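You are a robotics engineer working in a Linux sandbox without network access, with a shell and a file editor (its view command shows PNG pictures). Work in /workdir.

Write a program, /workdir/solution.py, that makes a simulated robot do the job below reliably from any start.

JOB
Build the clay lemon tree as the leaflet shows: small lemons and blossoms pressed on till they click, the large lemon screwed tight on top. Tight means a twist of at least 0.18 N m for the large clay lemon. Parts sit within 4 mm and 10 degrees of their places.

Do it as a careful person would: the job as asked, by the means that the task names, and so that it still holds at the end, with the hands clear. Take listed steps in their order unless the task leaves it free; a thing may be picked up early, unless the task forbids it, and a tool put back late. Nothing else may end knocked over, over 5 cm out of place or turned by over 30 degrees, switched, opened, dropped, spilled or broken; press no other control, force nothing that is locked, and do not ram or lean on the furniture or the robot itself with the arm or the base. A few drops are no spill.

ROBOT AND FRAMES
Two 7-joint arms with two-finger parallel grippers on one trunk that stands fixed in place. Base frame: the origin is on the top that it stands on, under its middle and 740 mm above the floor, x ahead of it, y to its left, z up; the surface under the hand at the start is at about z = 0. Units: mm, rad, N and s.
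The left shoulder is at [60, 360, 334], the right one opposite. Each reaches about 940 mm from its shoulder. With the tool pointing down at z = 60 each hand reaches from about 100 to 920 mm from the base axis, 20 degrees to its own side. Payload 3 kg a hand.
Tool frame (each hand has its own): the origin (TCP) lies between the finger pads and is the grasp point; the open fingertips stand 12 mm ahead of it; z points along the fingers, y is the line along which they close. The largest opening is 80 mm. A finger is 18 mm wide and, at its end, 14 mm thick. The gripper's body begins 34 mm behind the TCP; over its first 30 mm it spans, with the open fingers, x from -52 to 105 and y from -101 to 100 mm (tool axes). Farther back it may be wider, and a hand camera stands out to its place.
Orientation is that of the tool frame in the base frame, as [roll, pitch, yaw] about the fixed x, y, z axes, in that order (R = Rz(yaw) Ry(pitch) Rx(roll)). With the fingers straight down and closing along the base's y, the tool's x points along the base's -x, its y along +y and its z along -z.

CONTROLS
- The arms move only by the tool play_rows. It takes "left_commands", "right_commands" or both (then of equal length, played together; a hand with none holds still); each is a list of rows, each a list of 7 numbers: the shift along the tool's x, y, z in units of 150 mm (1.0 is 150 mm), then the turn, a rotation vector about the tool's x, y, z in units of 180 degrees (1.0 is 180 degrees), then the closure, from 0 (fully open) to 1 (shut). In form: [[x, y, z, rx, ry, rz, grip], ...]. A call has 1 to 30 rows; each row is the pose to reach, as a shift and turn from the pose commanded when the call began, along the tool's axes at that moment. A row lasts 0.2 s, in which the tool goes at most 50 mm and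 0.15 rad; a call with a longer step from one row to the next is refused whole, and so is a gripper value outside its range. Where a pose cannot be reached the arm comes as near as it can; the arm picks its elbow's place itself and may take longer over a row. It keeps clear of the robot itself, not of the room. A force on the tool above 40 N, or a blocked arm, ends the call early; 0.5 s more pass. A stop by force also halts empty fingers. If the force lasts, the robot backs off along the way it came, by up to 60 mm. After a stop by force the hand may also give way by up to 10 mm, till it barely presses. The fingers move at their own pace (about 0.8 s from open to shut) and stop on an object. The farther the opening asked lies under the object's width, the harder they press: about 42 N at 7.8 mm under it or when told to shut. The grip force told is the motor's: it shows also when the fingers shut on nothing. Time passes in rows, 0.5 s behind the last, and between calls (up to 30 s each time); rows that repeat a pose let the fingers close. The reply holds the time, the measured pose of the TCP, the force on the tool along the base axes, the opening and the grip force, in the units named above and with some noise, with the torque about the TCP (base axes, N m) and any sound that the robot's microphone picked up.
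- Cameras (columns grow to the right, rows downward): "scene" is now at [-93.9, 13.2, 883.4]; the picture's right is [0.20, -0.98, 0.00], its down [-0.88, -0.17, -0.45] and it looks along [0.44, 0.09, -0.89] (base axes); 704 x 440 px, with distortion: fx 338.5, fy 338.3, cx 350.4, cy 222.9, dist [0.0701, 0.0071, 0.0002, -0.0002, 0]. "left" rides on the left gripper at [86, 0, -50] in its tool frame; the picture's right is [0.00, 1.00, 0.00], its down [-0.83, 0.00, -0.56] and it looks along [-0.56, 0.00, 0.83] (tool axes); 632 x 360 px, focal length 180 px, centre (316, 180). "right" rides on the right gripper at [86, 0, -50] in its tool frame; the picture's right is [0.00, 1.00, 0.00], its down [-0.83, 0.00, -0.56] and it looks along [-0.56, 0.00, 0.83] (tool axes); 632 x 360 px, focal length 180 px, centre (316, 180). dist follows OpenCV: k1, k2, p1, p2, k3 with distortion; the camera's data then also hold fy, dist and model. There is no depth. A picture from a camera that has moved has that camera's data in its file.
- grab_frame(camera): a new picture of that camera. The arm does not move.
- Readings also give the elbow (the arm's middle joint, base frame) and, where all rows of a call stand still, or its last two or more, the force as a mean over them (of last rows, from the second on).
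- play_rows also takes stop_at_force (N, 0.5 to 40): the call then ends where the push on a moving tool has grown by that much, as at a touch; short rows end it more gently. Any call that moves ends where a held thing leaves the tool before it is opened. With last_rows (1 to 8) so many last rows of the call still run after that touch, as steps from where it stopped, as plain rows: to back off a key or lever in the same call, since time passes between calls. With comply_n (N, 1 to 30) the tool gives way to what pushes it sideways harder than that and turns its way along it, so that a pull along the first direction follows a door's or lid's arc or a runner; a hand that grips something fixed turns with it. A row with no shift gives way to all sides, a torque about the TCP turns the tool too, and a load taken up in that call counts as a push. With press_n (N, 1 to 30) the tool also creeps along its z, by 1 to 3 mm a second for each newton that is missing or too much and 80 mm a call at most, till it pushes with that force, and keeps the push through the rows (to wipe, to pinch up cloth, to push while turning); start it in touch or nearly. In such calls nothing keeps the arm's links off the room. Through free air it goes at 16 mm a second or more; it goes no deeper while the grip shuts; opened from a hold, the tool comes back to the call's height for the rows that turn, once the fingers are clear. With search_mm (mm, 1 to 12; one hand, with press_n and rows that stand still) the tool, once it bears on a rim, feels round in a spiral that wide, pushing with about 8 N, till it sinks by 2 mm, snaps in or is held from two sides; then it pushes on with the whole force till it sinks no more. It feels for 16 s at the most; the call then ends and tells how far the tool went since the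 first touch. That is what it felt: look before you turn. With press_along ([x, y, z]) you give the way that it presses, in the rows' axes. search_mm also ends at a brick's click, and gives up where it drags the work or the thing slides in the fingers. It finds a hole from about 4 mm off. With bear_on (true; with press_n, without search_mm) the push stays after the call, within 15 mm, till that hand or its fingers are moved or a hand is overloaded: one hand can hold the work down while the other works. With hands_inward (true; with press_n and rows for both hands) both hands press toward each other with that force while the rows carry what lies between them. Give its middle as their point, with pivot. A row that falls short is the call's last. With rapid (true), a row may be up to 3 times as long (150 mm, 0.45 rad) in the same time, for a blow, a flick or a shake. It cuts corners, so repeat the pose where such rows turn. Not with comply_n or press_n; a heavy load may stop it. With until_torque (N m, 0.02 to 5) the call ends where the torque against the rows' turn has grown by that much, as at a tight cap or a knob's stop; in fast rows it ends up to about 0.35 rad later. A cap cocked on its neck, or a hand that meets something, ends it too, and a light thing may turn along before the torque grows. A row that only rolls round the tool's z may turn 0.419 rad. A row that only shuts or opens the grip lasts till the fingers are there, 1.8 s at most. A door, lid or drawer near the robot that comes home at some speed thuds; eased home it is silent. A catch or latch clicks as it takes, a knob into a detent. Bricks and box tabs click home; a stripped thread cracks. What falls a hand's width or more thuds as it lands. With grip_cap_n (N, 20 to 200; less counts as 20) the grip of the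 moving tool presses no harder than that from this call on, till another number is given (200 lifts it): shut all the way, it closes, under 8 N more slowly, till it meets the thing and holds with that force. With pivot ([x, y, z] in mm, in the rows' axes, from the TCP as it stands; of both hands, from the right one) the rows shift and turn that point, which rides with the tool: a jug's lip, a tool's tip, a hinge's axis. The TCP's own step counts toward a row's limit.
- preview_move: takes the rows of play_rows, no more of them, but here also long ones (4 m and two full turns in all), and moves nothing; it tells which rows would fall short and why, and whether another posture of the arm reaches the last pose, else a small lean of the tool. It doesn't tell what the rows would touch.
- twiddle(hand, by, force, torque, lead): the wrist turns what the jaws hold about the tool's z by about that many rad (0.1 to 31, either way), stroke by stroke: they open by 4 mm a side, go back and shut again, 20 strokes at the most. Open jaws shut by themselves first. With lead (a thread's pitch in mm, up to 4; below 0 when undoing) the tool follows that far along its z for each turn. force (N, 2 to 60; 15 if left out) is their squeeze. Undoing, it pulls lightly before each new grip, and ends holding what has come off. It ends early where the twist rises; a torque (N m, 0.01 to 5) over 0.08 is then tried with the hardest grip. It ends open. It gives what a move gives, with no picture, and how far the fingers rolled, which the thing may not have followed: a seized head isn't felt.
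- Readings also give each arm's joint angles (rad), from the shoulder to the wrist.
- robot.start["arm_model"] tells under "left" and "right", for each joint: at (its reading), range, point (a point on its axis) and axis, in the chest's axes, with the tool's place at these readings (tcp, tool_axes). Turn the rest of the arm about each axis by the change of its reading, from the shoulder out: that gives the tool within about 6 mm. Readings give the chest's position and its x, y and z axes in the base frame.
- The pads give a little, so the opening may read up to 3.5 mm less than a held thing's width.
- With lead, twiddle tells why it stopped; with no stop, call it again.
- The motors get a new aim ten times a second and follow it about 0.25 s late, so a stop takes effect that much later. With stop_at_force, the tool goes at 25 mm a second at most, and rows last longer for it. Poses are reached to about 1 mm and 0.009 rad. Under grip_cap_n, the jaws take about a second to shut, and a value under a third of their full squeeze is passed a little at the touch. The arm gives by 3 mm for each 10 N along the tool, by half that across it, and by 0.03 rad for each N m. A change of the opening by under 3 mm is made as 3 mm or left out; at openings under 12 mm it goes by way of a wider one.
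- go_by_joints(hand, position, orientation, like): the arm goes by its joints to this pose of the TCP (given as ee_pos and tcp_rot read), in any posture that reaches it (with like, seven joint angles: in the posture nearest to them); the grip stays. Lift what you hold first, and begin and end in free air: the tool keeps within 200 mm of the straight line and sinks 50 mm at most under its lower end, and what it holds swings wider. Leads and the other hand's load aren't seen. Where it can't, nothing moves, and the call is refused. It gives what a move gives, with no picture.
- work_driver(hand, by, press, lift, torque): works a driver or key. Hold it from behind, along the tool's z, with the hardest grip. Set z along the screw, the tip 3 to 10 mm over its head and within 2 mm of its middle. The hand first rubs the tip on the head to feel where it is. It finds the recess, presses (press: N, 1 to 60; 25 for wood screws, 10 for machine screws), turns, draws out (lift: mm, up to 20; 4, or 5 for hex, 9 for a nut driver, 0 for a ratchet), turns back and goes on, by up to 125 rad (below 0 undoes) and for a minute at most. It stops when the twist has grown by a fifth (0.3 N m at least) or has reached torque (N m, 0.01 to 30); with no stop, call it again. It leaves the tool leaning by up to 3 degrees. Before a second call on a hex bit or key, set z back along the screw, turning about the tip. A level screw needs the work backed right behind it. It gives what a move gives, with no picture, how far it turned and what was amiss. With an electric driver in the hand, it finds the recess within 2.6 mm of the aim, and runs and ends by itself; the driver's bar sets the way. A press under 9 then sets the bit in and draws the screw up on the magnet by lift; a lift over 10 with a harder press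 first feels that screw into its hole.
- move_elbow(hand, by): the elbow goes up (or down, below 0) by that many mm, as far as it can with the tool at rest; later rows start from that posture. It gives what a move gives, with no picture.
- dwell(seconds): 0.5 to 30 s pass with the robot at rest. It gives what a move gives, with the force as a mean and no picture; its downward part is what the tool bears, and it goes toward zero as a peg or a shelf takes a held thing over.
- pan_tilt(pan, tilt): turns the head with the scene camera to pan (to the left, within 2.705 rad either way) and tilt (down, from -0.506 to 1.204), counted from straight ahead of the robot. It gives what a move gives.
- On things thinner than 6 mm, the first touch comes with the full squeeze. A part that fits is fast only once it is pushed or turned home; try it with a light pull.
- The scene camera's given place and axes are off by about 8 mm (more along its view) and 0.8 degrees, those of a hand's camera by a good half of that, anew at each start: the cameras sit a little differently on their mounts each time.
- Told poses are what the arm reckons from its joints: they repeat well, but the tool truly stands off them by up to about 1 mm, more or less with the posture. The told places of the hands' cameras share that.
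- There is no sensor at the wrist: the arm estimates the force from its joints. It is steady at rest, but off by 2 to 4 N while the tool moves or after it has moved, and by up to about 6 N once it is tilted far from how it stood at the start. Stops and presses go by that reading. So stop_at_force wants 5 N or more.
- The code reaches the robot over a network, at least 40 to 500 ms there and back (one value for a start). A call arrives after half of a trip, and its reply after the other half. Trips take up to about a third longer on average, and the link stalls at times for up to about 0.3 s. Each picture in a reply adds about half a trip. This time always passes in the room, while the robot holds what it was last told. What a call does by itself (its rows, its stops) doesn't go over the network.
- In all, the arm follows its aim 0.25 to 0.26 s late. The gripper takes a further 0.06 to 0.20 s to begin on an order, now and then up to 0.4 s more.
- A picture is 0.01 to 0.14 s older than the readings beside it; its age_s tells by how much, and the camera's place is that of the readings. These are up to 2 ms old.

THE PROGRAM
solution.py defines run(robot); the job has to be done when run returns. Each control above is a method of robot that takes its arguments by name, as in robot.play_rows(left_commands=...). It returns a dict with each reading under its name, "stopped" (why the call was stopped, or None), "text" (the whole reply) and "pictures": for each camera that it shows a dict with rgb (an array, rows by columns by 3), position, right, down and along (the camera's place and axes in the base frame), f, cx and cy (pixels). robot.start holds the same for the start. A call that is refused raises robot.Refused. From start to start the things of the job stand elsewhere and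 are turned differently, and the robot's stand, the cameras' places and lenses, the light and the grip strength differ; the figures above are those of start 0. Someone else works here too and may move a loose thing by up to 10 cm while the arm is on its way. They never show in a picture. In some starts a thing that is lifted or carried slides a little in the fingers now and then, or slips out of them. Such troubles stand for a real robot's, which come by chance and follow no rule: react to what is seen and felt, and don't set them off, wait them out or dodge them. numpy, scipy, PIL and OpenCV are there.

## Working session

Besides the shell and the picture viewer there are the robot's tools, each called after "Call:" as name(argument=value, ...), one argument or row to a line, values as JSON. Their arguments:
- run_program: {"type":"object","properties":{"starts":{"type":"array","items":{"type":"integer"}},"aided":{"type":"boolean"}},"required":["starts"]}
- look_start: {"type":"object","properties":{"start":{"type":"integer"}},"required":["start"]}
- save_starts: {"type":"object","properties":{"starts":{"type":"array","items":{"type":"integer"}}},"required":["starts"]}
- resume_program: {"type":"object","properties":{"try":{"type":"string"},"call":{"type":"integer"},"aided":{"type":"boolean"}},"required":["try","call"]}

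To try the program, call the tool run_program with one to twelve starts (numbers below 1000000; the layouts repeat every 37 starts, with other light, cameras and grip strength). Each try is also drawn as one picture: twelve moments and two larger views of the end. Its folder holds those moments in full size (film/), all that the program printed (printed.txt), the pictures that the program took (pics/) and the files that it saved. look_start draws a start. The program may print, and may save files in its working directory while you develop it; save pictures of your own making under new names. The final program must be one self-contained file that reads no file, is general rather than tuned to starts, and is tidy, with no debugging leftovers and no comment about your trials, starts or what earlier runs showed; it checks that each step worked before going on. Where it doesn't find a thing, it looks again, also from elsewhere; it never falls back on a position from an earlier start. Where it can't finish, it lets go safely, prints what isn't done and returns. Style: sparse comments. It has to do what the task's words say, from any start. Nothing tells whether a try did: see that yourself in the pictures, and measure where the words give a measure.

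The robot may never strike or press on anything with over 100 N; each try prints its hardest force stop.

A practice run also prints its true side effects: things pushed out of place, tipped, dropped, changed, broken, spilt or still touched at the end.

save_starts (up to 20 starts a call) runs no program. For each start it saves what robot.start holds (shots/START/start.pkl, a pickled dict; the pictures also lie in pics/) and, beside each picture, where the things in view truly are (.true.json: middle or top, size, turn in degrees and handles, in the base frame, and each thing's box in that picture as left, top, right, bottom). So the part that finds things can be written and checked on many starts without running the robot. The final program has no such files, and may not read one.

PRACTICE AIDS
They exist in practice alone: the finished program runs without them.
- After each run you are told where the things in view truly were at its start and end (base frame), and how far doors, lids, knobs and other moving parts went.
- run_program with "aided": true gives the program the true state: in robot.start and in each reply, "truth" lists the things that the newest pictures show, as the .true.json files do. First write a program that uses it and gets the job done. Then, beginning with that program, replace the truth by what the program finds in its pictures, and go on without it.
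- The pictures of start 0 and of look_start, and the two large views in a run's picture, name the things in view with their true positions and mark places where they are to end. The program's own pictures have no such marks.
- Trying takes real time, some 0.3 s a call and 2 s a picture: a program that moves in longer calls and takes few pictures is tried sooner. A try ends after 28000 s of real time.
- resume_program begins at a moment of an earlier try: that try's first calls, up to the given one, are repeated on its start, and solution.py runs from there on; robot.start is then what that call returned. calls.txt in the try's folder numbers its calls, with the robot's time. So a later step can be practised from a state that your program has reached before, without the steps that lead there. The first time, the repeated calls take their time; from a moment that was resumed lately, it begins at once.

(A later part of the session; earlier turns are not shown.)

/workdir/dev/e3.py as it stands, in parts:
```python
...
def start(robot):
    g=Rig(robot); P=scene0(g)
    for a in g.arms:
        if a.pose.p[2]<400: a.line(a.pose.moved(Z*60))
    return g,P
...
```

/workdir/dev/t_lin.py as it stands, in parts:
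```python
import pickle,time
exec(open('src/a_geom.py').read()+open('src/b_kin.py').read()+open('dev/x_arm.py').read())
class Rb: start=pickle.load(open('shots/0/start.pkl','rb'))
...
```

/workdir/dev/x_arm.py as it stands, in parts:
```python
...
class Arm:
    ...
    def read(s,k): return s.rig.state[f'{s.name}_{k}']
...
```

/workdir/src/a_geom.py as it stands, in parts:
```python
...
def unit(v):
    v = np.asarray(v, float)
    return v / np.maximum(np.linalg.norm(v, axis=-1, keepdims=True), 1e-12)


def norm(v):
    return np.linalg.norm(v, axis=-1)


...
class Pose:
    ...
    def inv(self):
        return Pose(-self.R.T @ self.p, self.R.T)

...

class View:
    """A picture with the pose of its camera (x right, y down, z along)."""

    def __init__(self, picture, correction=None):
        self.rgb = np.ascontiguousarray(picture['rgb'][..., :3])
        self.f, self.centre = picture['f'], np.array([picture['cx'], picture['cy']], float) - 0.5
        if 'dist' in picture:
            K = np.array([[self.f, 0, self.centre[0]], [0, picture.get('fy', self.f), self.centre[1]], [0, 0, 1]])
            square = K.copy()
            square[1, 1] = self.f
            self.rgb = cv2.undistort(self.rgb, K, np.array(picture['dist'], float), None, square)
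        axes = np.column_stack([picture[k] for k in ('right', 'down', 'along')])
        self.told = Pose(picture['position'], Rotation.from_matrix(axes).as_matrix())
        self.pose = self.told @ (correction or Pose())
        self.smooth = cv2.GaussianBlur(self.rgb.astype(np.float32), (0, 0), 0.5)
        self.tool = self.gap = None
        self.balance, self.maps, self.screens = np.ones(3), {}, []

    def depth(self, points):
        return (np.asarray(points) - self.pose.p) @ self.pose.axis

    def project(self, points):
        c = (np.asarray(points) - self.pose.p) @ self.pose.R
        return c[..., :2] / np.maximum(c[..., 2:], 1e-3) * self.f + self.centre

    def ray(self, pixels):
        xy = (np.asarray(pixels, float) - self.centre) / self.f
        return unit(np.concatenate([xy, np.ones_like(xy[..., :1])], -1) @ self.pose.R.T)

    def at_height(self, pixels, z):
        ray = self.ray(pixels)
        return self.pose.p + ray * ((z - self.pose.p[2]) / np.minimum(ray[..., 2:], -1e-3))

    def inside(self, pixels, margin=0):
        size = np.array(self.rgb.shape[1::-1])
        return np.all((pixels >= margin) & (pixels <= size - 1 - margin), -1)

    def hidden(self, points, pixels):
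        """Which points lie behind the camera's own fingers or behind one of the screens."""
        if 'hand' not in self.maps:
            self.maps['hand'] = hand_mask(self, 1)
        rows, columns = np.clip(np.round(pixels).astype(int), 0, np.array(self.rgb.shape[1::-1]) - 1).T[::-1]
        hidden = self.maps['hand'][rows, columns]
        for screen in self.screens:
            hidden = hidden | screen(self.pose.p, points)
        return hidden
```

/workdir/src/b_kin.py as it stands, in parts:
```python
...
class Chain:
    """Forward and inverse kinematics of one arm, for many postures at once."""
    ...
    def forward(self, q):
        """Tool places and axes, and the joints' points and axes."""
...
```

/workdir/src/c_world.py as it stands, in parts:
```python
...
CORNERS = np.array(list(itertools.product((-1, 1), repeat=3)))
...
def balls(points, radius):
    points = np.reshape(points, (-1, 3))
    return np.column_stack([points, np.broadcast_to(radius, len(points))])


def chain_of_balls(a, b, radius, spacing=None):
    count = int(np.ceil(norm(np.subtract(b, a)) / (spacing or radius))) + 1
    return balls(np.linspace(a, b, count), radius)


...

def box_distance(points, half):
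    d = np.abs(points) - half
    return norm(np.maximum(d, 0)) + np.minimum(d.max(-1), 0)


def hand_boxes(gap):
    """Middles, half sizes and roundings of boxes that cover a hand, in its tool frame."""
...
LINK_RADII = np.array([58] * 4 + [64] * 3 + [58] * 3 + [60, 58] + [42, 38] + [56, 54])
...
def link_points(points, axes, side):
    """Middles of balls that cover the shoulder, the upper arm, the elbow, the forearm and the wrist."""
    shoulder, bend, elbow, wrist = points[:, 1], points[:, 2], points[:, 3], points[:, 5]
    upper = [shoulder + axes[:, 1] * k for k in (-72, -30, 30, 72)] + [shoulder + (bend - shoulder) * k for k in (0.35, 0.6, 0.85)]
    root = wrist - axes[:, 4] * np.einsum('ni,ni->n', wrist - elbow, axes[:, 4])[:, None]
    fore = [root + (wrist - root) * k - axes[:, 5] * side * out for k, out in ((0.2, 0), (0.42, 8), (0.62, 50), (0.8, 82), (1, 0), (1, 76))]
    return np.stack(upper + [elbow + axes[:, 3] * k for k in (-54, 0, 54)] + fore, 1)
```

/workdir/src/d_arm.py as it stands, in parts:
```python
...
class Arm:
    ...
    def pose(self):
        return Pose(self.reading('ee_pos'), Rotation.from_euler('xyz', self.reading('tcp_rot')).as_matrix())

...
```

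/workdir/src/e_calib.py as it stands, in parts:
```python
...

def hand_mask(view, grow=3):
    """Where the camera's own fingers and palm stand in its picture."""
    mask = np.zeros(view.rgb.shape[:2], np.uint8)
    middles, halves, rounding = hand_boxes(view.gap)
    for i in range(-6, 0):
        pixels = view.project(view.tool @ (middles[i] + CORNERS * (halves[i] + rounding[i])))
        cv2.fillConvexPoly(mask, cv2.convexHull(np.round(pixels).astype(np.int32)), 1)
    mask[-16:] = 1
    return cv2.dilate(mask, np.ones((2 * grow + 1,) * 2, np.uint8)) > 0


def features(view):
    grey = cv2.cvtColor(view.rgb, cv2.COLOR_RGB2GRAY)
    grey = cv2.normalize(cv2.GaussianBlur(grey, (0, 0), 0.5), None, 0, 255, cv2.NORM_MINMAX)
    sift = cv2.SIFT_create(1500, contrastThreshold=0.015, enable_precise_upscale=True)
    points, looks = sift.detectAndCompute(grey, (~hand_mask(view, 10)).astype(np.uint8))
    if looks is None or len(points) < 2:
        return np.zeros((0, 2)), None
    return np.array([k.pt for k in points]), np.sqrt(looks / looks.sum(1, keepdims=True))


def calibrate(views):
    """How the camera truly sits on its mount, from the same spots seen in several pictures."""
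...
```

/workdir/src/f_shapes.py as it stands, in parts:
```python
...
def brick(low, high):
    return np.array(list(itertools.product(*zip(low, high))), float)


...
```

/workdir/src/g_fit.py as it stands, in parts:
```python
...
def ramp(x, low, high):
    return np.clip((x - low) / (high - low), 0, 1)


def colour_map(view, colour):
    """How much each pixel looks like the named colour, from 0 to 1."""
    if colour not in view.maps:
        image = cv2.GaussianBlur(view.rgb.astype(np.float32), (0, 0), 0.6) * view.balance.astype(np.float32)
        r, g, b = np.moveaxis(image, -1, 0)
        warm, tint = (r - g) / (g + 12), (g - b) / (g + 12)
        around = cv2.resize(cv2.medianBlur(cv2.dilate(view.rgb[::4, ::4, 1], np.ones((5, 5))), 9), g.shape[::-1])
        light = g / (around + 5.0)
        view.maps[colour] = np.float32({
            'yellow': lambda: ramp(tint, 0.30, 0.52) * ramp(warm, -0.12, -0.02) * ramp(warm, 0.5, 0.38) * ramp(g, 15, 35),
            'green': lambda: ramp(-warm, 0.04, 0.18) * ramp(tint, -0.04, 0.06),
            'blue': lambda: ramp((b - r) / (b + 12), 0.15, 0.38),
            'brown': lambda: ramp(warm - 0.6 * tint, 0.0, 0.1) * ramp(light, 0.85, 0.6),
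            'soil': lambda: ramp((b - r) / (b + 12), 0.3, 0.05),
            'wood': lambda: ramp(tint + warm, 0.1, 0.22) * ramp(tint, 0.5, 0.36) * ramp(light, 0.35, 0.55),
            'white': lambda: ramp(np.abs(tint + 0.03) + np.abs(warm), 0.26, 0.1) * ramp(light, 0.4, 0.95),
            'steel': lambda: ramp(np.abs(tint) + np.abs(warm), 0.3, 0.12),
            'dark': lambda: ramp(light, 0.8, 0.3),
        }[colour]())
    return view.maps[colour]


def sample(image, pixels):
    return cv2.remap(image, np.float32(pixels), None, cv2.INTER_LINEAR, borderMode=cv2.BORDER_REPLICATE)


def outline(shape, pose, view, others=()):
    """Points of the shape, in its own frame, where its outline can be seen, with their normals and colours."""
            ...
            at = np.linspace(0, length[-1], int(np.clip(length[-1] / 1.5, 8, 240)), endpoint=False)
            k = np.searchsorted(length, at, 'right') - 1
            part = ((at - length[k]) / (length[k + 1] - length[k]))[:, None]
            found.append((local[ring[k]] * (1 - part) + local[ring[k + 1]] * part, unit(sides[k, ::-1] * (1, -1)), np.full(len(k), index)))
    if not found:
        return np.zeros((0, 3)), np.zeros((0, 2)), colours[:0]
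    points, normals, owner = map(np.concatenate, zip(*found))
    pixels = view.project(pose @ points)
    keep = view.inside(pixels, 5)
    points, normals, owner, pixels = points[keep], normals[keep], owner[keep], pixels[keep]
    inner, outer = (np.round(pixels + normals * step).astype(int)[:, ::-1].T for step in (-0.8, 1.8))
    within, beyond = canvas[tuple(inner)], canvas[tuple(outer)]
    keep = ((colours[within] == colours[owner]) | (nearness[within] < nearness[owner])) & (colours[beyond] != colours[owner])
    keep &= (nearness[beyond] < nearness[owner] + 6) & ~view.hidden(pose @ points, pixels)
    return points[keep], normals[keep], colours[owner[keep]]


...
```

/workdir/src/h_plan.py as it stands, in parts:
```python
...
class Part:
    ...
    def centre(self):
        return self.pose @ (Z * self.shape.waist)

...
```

View /tmp/m.png

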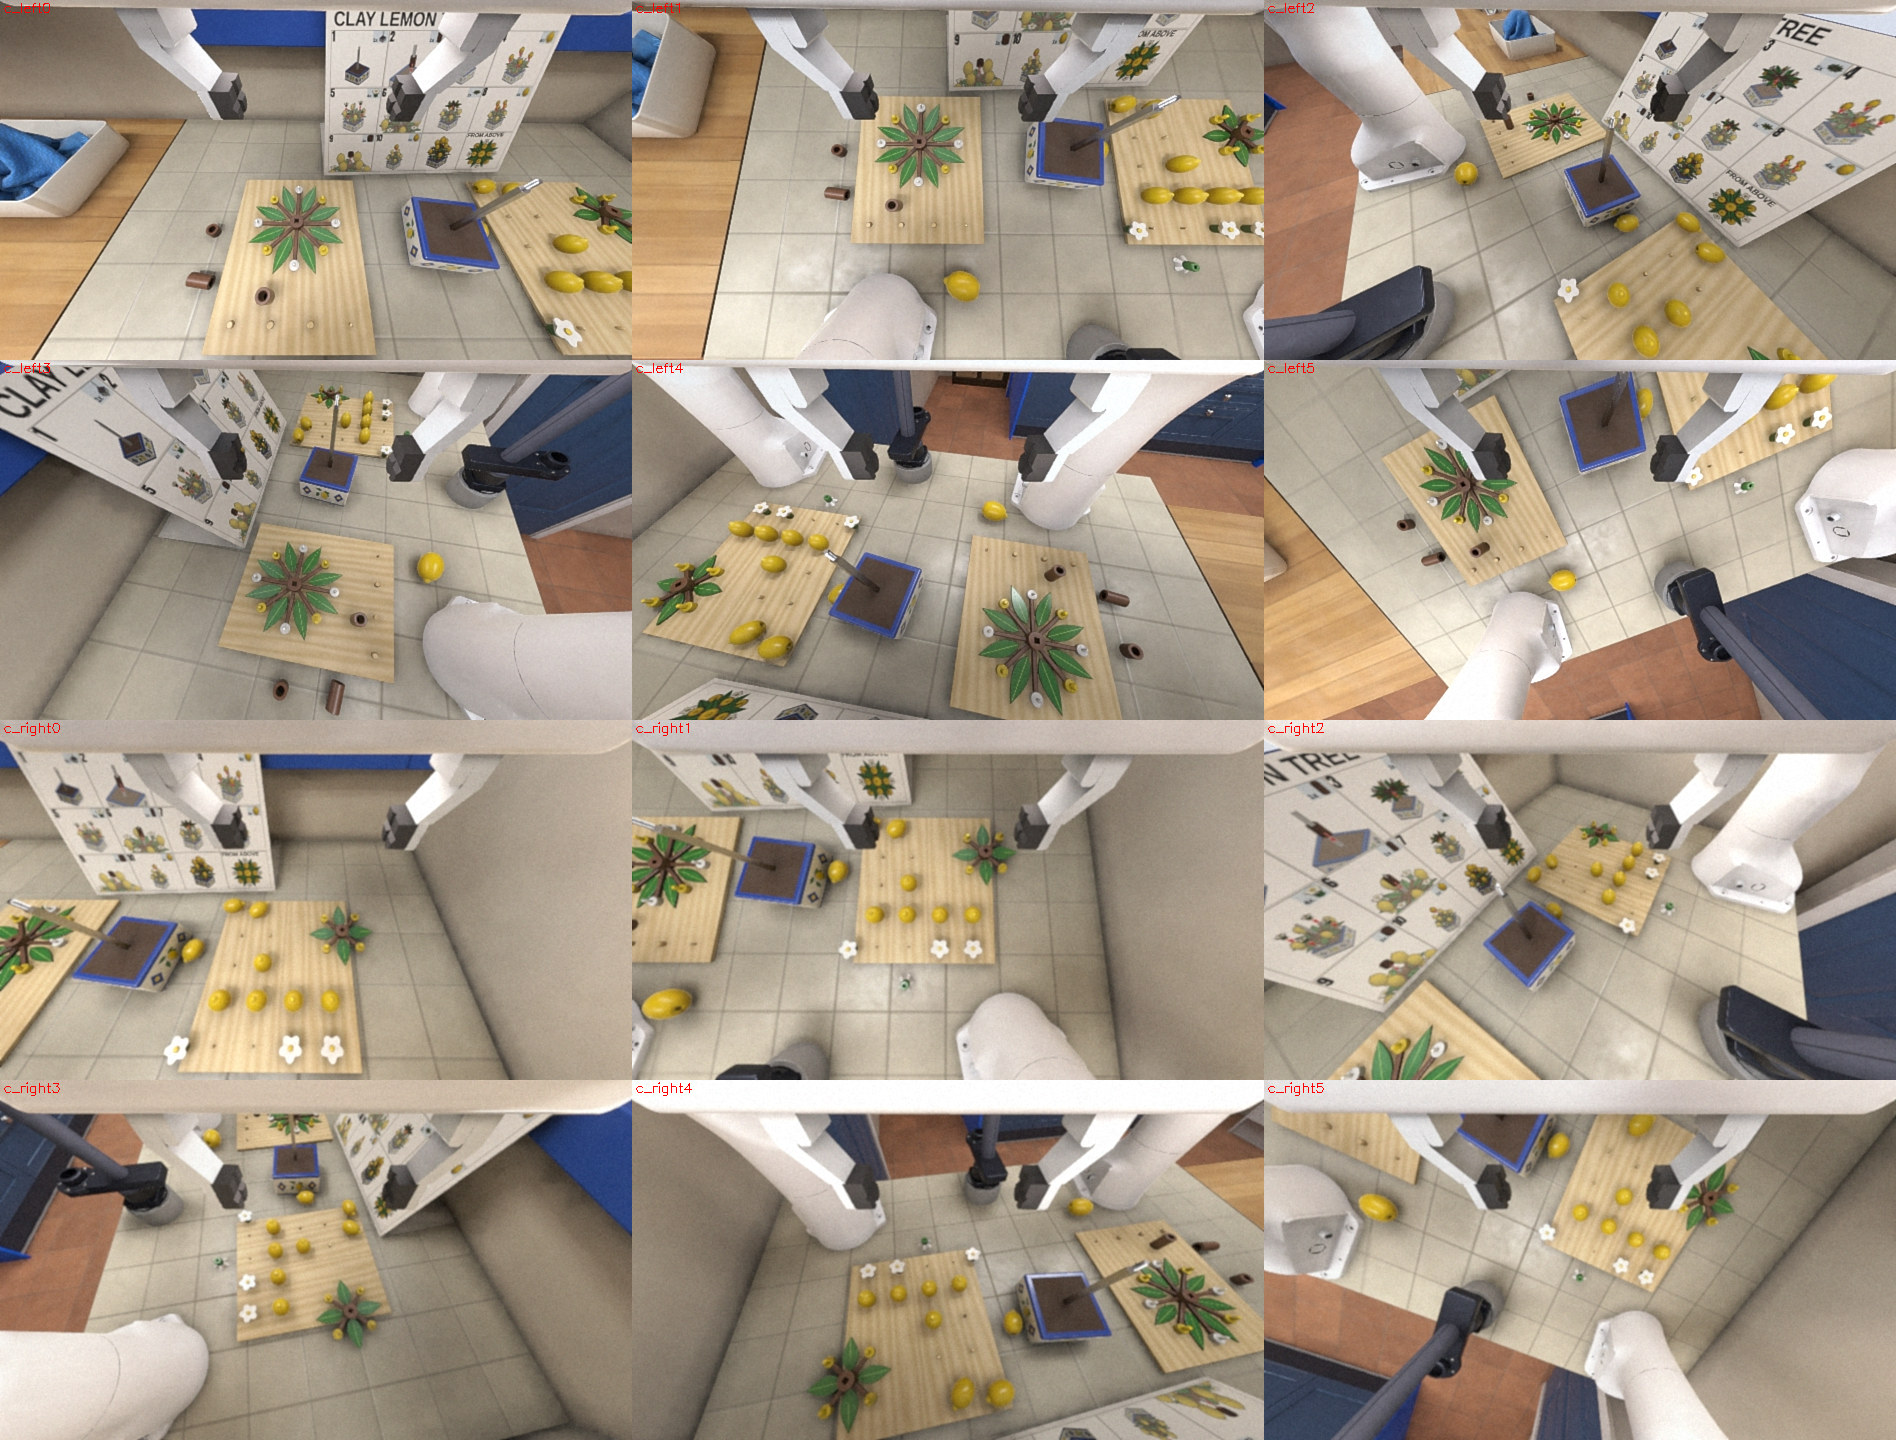

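View /tmp/s.png

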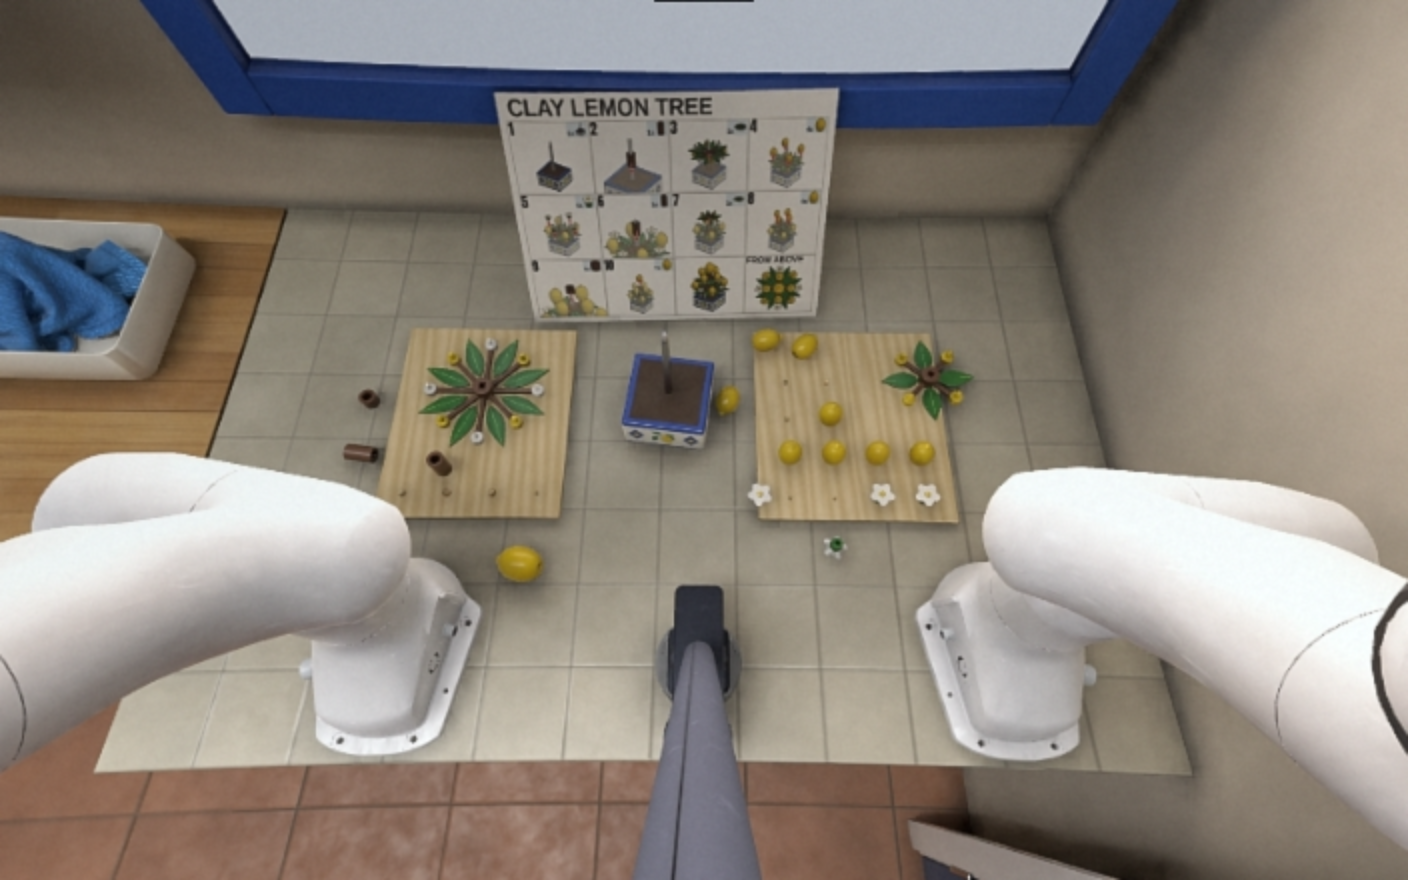

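```bash
cd /workdir && python3 - <<'E'
import re
s=open('src/a_geom.py').read()
i=s.index('class View:')
s=s[:i]+'''class View:
    """A picture with the pose of its camera (x right, y down, z along)."""

    def __init__(self, picture):
        self.rgb = np.ascontiguousarray(picture['rgb'][..., :3])
        self.f, self.centre = picture['f'], np.array([picture['cx'], picture['cy']], float) - 0.5
        if 'dist' in picture:
            K = np.array([[self.f, 0, self.centre[0]], [0, picture.get('fy', self.f), self.centre[1]], [0, 0, 1]])
            square = K.copy()
            square[1, 1] = self.f
            self.rgb = cv2.undistort(self.rgb, K, np.array(picture['dist'], float), None, square)
        axes = np.column_stack([picture[k] for k in ('right', 'down', 'along')])
        self.told = Pose(picture['position'], Rotation.from_matrix(axes).as_matrix())
        self.smooth = cv2.GaussianBlur(self.rgb.astype(np.float32), (0, 0), 0.5)
        self.size = np.array(self.rgb.shape[1::-1])
        self.fingers, self.screens = [], []
        self.adjust(Pose(), np.ones(3))

    def adjust(self, correction, balance):
        self.pose, self.balance, self.maps = self.told @ correction, balance, {}
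        self.cover = np.full(self.rgb.shape[:2], np.inf, np.float32)
        for points in self.fingers:
            self.screen(points, 0.0)
        for points in self.screens:
            self.screen(points)

    def screen(self, points, depth=None):
        """Marks what lies behind the convex body with these corners as hidden."""
        depths = self.depth(points)
        if depths.min() > 5:
            mask = np.zeros(self.cover.shape, np.uint8)
            cv2.fillConvexPoly(mask, cv2.convexHull(np.int32(np.round(self.project(points)))), 1)
            np.minimum(self.cover, depths.mean() if depth is None else depth, self.cover, where=mask > 0)

    def depth(self, points):
        return (np.asarray(points) - self.pose.p) @ self.pose.axis

    def project(self, points):
        c = (np.asarray(points) - self.pose.p) @ self.pose.R
        return c[..., :2] / np.maximum(c[..., 2:], 1e-3) * self.f + self.centre

    def at_height(self, pixels, z):
        xy = (np.asarray(pixels, float) - self.centre) / self.f
        ray = np.concatenate([xy, np.ones_like(xy[..., :1])], -1) @ self.pose.R.T
        return self.pose.p + ray * ((z - self.pose.p[2]) / np.minimum(ray[..., 2:], -1e-3))

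    def sees(self, points, pixels=None, margin=5):
        pixels = self.project(points) if pixels is None else pixels
        inside = np.all((pixels >= margin) & (pixels <= self.size - 1 - margin), -1)
        at = np.clip(pixels + 0.5, 0, self.size - 1).astype(int)
        return inside & (self.depth(points) < self.cover[at[..., 1], at[..., 0]])
'''
open('src/a_geom.py','w').write(s)
s=open('src/g_fit.py').read()
s=s.replace("keep = view.inside(pixels, 5)","keep = view.sees(pose @ points, pixels)")
s=s.replace("keep &= (nearness[beyond] < nearness[owner] + 6) & ~view.hidden(pose @ points, pixels)","keep &= nearness[beyond] < nearness[owner] + 6")
open('src/g_fit.py','w').write(s)
s=open('src/e_calib.py').read()
i=s.index('def hand_mask'); j=s.index('def features')
s=s[:i]+'''def hand_screens(tool, gap):
    """Corners of the parts of a hand that stand in its own camera's picture."""
    middles, halves, rounding = hand_boxes(gap)
    fingers = [middles[i] + CORNERS * (halves[i] + rounding[i] + 0.4) for i in range(-6, 0)]
    return [tool @ corners for corners in fingers + [brick((0, -101, -40), (20, 101, -33))]]


'''+s[j:]
s=s.replace("points, looks = sift.detectAndCompute(grey, (~hand_mask(view, 10)).astype(np.uint8))","points, looks = sift.detectAndCompute(grey, cv2.erode(np.uint8(view.cover > 0), np.ones((21, 21), np.uint8)))")
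open('src/e_calib.py','w').write(s)
s=open('src/c_world.py').read()
s=s.replace('''def box_distance(''','''def ball_corners(ball):
    return ball[:3] + ball[3] * unit([c for c in itertools.product((-1, 0, 1), repeat=3) if any(c)])


def box_distance(''')
open('src/c_world.py','w').write(s)
E
cat > dev/lib.py <<'E'
import pickle,time,glob,sys,os,json
for _f in sorted(glob.glob('/workdir/src/*.py')): exec(compile(open(_f).read(),_f,'exec'))
MOUNT=Pose((86,0,-50),np.array([[0,-0.8269,-0.5624],[1,0,0],[0,-0.5624,0.8269]]))
_st=pickle.load(open('/workdir/shots/0/start.pkl','rb'))
CH={h:Chain(_st['arm_model'][h],Pose(_st['chest position'],np.array(_st['chest axes']).T)) for h in('left','right')}
def bodyballs(h,q):
    sd=1 if h=='left' else -1; p,R,pts,ax=CH[h].forward(q); sh=CH[h].points[0]
    return np.vstack([balls(link_points(pts,ax,sd)[0],LINK_RADII),chain_of_balls(sh*(X+Y)+Z*20,sh,62,45)])
def loadview(f,corr=None,bal=None):
    d=pickle.load(open(f,'rb')); v=View(d['pic']); h=d['hand']
    v.tool=v.told@MOUNT.inv(); v.gap=d['state'][h+'_finger_gap']; v.d=d
    v.fingers=hand_screens(v.tool,v.gap); v.screens=[ball_corners(b) for k in CH for b in bodyballs(k,d['state'][k+'_joint angles'])]
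    v.adjust(corr or Pose(),np.ones(3) if bal is None else bal)
    return v
def overlay(shape,pose,v,S=5,pad=12,others=(),size=None):
    pts,n,col=outline(shape,pose,v,others)[:3]
    allp=v.project(pose@np.vstack([p for _,p in shape.pieces]))
    x0,y0=np.clip(allp.min(0)-pad,0,(600,330)).astype(int); x1,y1=np.clip(allp.max(0)+pad,20,(632,360)).astype(int)
    x1=max(x1,x0+10);y1=max(y1,y0+10)
    if size: S=size/max(x1-x0,y1-y0)
    im=cv2.resize(v.rgb[y0:y1,x0:x1,::-1],None,fx=S,fy=S,interpolation=cv2.INTER_CUBIC)
    if len(pts):
        for u in v.project(pose@pts):
            cv2.circle(im,tuple(((u-(x0,y0)+.5)*S).astype(int).tolist()),1,(255,0,255),-1)
    return im
def sheet(ims,out,cols):
    H=max(i.shape[0] for i in ims);W=max(i.shape[1] for i in ims)
    ims=[cv2.copyMakeBorder(i,0,H-i.shape[0],0,W-i.shape[1],0) for i in ims]
    while len(ims)%cols: ims.append(np.zeros_like(ims[0]))
    cv2.imwrite(out,np.vstack([np.hstack(ims[i:i+cols]) for i in range(0,len(ims),cols)]))
def truth(n):
    seen={}
    for c in ('scene','left','right'):
        for t in json.load(open(f'/workdir/shots/{n%37}/pics/000_{c}.true.json'))['things']: seen[(t['name'],tuple(t['centre']))]=t
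    return list(seen.values())
SURV={int(d.split('start')[1]):d for d in glob.glob('/workdir/runs/009_*')+glob.glob('/workdir/runs/010_*')}
def survey(n):
    c=f'/tmp/cal{n}.pkl'; cal=pickle.load(open(c,'rb')) if os.path.exists(c) else {}
    out=[]
    for h in('left','right'):
        vs=[loadview(f) for f in sorted(glob.glob(f'{SURV[n]}/c_{h}?.pkl'))]
        if h not in cal: k,d=calibrate(vs); cal[h]=(k.p,k.R,d)
        b=white_balance(vs)
        for v in vs: v.adjust(Pose(*cal[h][:2]),b)
        out+=vs
    pickle.dump(cal,open(c,'wb')); return out
E
cat > src/i_find.py <<'E'

# ---------------------------------------------------------------- finding things

CELL = 3.0
GRID = np.stack(np.meshgrid(np.arange(-90, 660, CELL), np.arange(-630, 570, CELL), [0.0], indexing='ij'), -1)[:, :, 0]


def white_balance(views):
    """Gains that make the tiles of the table grey."""
    spots = GRID[45:185:3, 70:350:3]
    rgb = np.vstack([sample(cv2.blur(v.smooth, (3, 3)), v.project(spots))[v.sees(spots)] for v in views]) + 1
    tints = np.log(rgb / rgb[:, 1:2])
    mode = np.array([np.percentile(tints[:, 0], 35), 0, np.percentile(tints[:, 2], 65)])
    for width in np.linspace(0.08, 0.03, 12):
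        mode = np.average(tints, 0, np.exp(-0.5 * (norm(tints - mode) / width) ** 2) + 1e-12)
    return np.exp(-mode)


def disc(radius):
    return cv2.getStructuringElement(cv2.MORPH_ELLIPSE, (2 * radius + 1,) * 2)


def mosaic(views, colour, z, inset=False):
    """What most views that see them show at the cells of the plane z: the colour, or the mm to its nearest edge."""
    points, layers = GRID + Z * z, []
    for view in views:
        pixels = view.project(points)
        if inset:
            if (colour, inset) not in view.maps:
                mask = cv2.morphologyEx(np.uint8(colour_map(view, colour) > 0.4), cv2.MORPH_CLOSE, disc(1))
                view.maps[colour, inset] = cv2.distanceTransform(np.uint8(ndimage.binary_fill_holes(mask)), cv2.DIST_L2, 5)
            layer = sample(view.maps[colour, inset], pixels) * view.depth(points) / view.f
        else:
            layer = sample(colour_map(view, colour), pixels)
        layers.append(np.where(view.sees(points, pixels), layer, np.inf))
    layers = np.sort(layers, 0)
    count = np.isfinite(layers).sum(0)
    rank = np.clip(count * 0.3, 0, len(views) - 1).astype(int)
    return np.float32(np.where(count >= min(2, len(views)), np.take_along_axis(layers, rank[None], 0)[0], 0))
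E
cat > dev/t_mos.py <<'E'
exec(open('/workdir/dev/lib.py').read())
ims=[]
for n in map(int,sys.argv[1:]):
    vs=survey(n); t=time.time(); print(n,vs[0].balance.round(2),vs[-1].balance.round(2),[round(c[2],2) for c in pickle.load(open(f'/tmp/cal{n}.pkl','rb')).values()])
    g=lambda m:np.clip(m*255,0,255).astype(np.uint8)[::-1,::-1]
    ims.append(np.dstack([g(mosaic(vs,'blue',60)),g(mosaic(vs,'green',12)),g(mosaic(vs,'wood',9))]))
    mx=lambda c,zs:np.max([mosaic(vs,c,z,True) for z in zs],0)
    ims.append(np.dstack([g(mx('green',(8,16))/6),g(mx('yellow',(16,25,31))/20),g(mx('brown',(10,20))/11)]))
    ims.append(np.dstack([g(mx('white',(3,12,20,29))/14)]*3))
    print(time.time()-t)
sheet([cv2.resize(i,None,fx=1.5,fy=1.5) for i in ims],'/tmp/m.png',3)
E
python3 dev/t_mos.py 32 28 34 15
```

```text
32 [0.95 1.   1.1 ] [0.94 1.   1.13] [np.float64(0.79), np.float64(0.8)]
2.167701482772827
28 [0.95 1.   1.12] [0.95 1.   1.13] [np.float64(0.72), np.float64(0.74)]
1.9353530406951904
34 [0.96 1.   1.09] [0.97 1.   1.1 ] [np.float64(0.71), np.float64(0.77)]
2.020420789718628
15 [0.9  1.   1.16] [0.92 1.   1.16] [np.float64(0.75), np.float64(0.81)]
1.947819709777832
```

View /tmp/m.png

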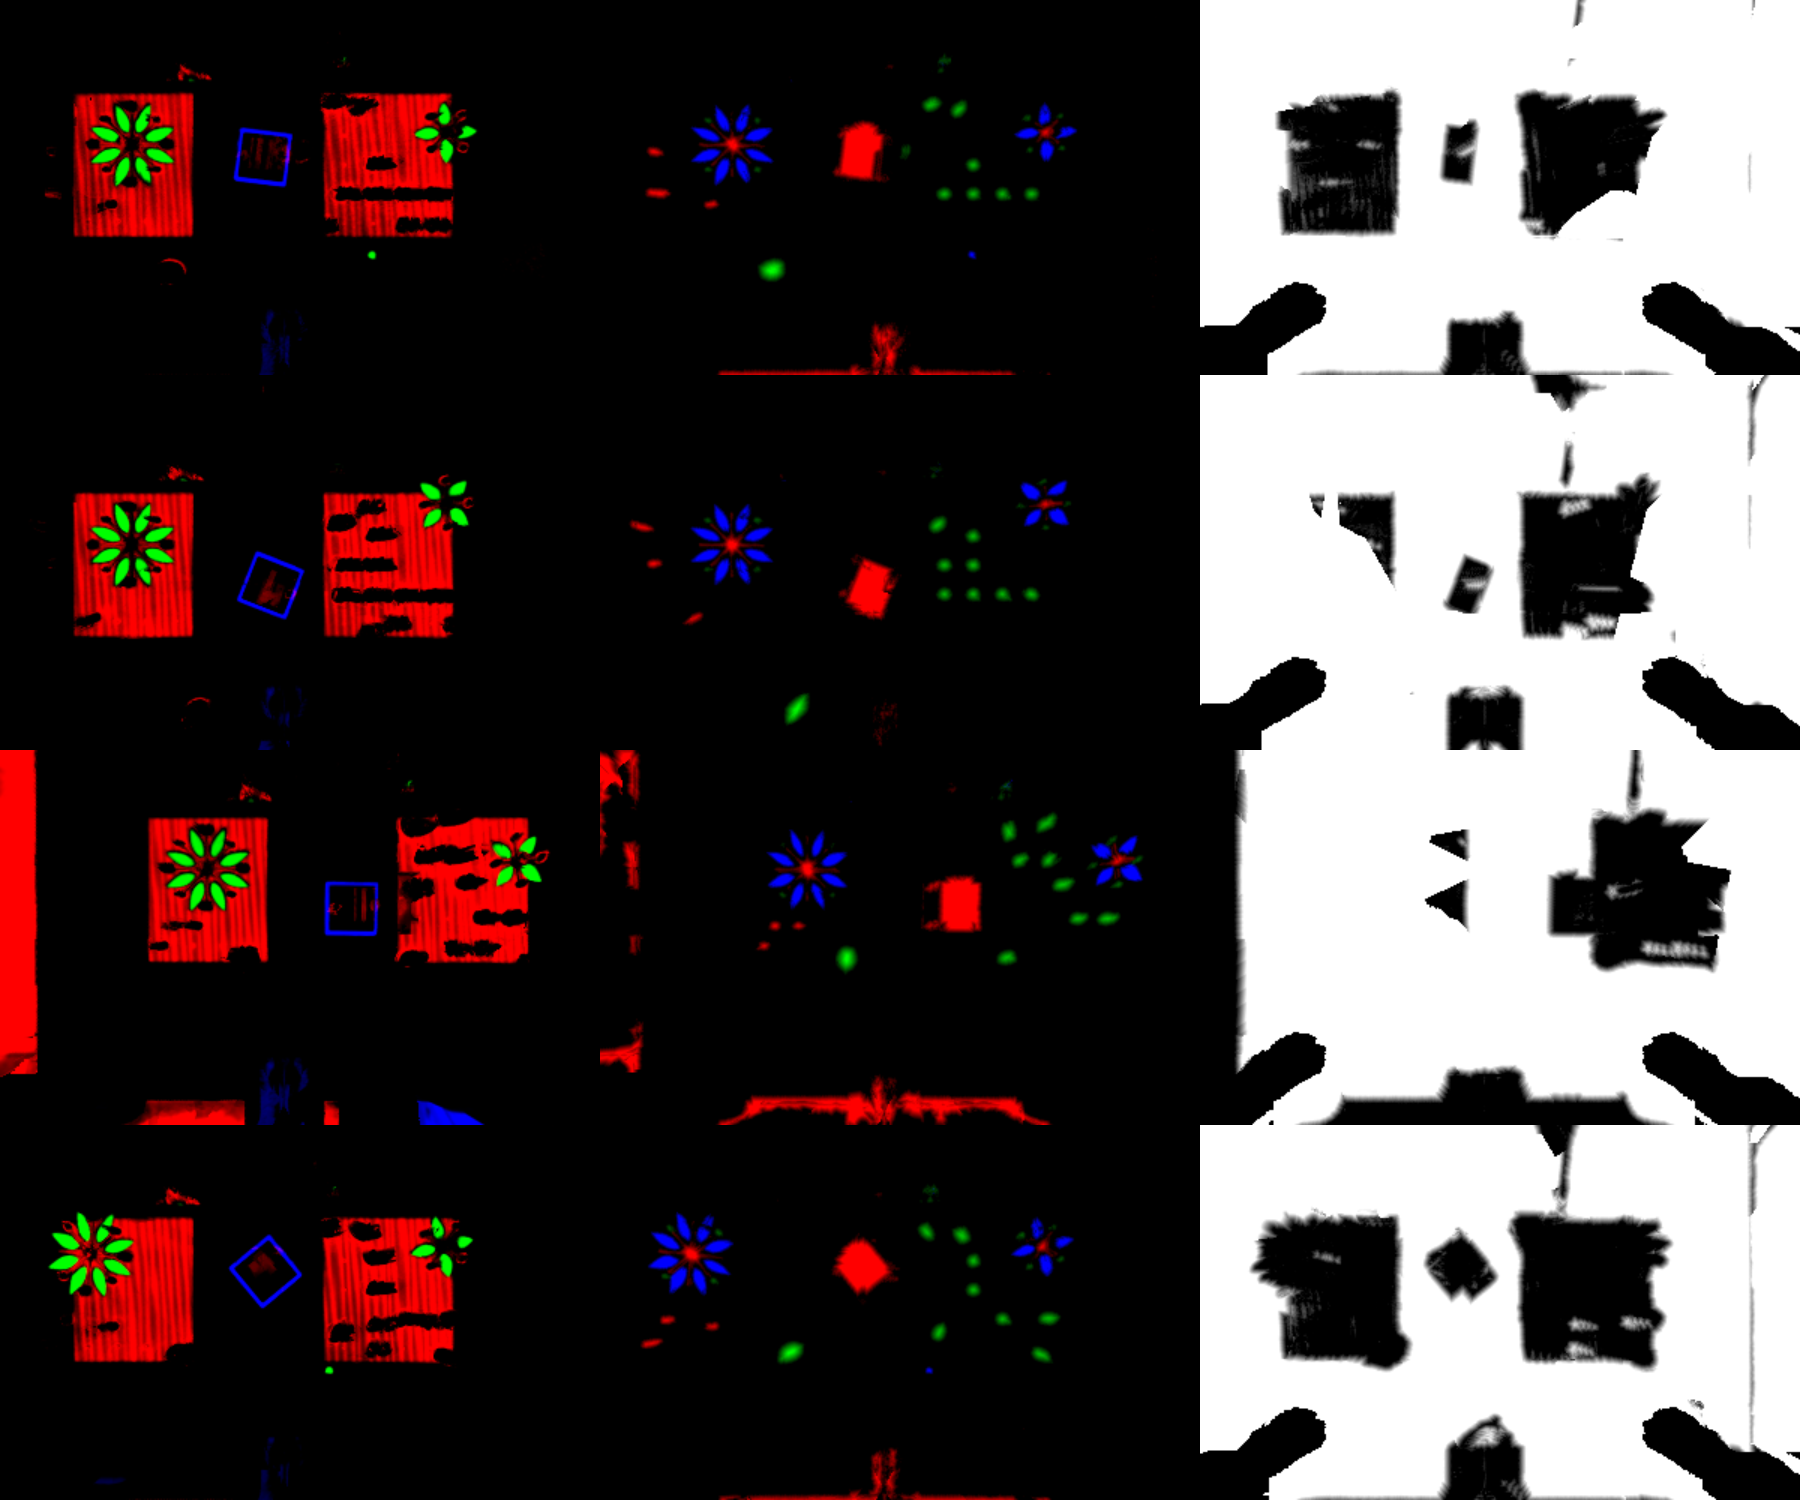

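```bash
cd /workdir && python3 - <<'E'
s=open('src/g_fit.py').read()
s=s.replace("""            'steel':""","""            'bright': lambda: ramp(np.abs(tint + 0.03) + np.abs(warm), 0.3, 0.16) * ramp(b / view.balance[2] / (cv2.medianBlur(view.rgb[..., 2], 41) + 3.0), 1.05, 1.2),
            'steel':""")
open('src/g_fit.py','w').write(s)
E
cat > dev/t_mos.py <<'E'
exec(open('/workdir/dev/lib.py').read())
ims=[]
for n in map(int,sys.argv[1:]):
    vs=survey(n); t=time.time()
    g=lambda m:np.clip(m*255,0,255).astype(np.uint8)[::-1,::-1]
    mx=lambda c,zs:np.max([mosaic(vs,c,z,True) for z in zs],0)
    im=np.dstack([g(mx('bright',(3,12,20,29))/12),g(mx('green',(8,16))/6),g(mx('bright',(3,12,20,29))/12)])
    im=cv2.resize(im,None,fx=1.5,fy=1.5)
    for t in truth(n):
        if 'blos' in t['name']:
            x,y=t['centre'][:2]; u=(int((570-y)/2),int((660-x)/2)); cv2.circle(im,u,12,(0,255,255),1); cv2.putText(im,str(t['tilt']),(u[0]+10,u[1]-10),0,.35,(0,255,255))
    cv2.putText(im,str(n),(5,20),0,.6,(255,255,255)); ims.append(im)
sheet(ims,'/tmp/m.png',3)
E
python3 dev/t_mos.py 32 28 34 15 1 2 7 27 35
```

```text
(no output)
```

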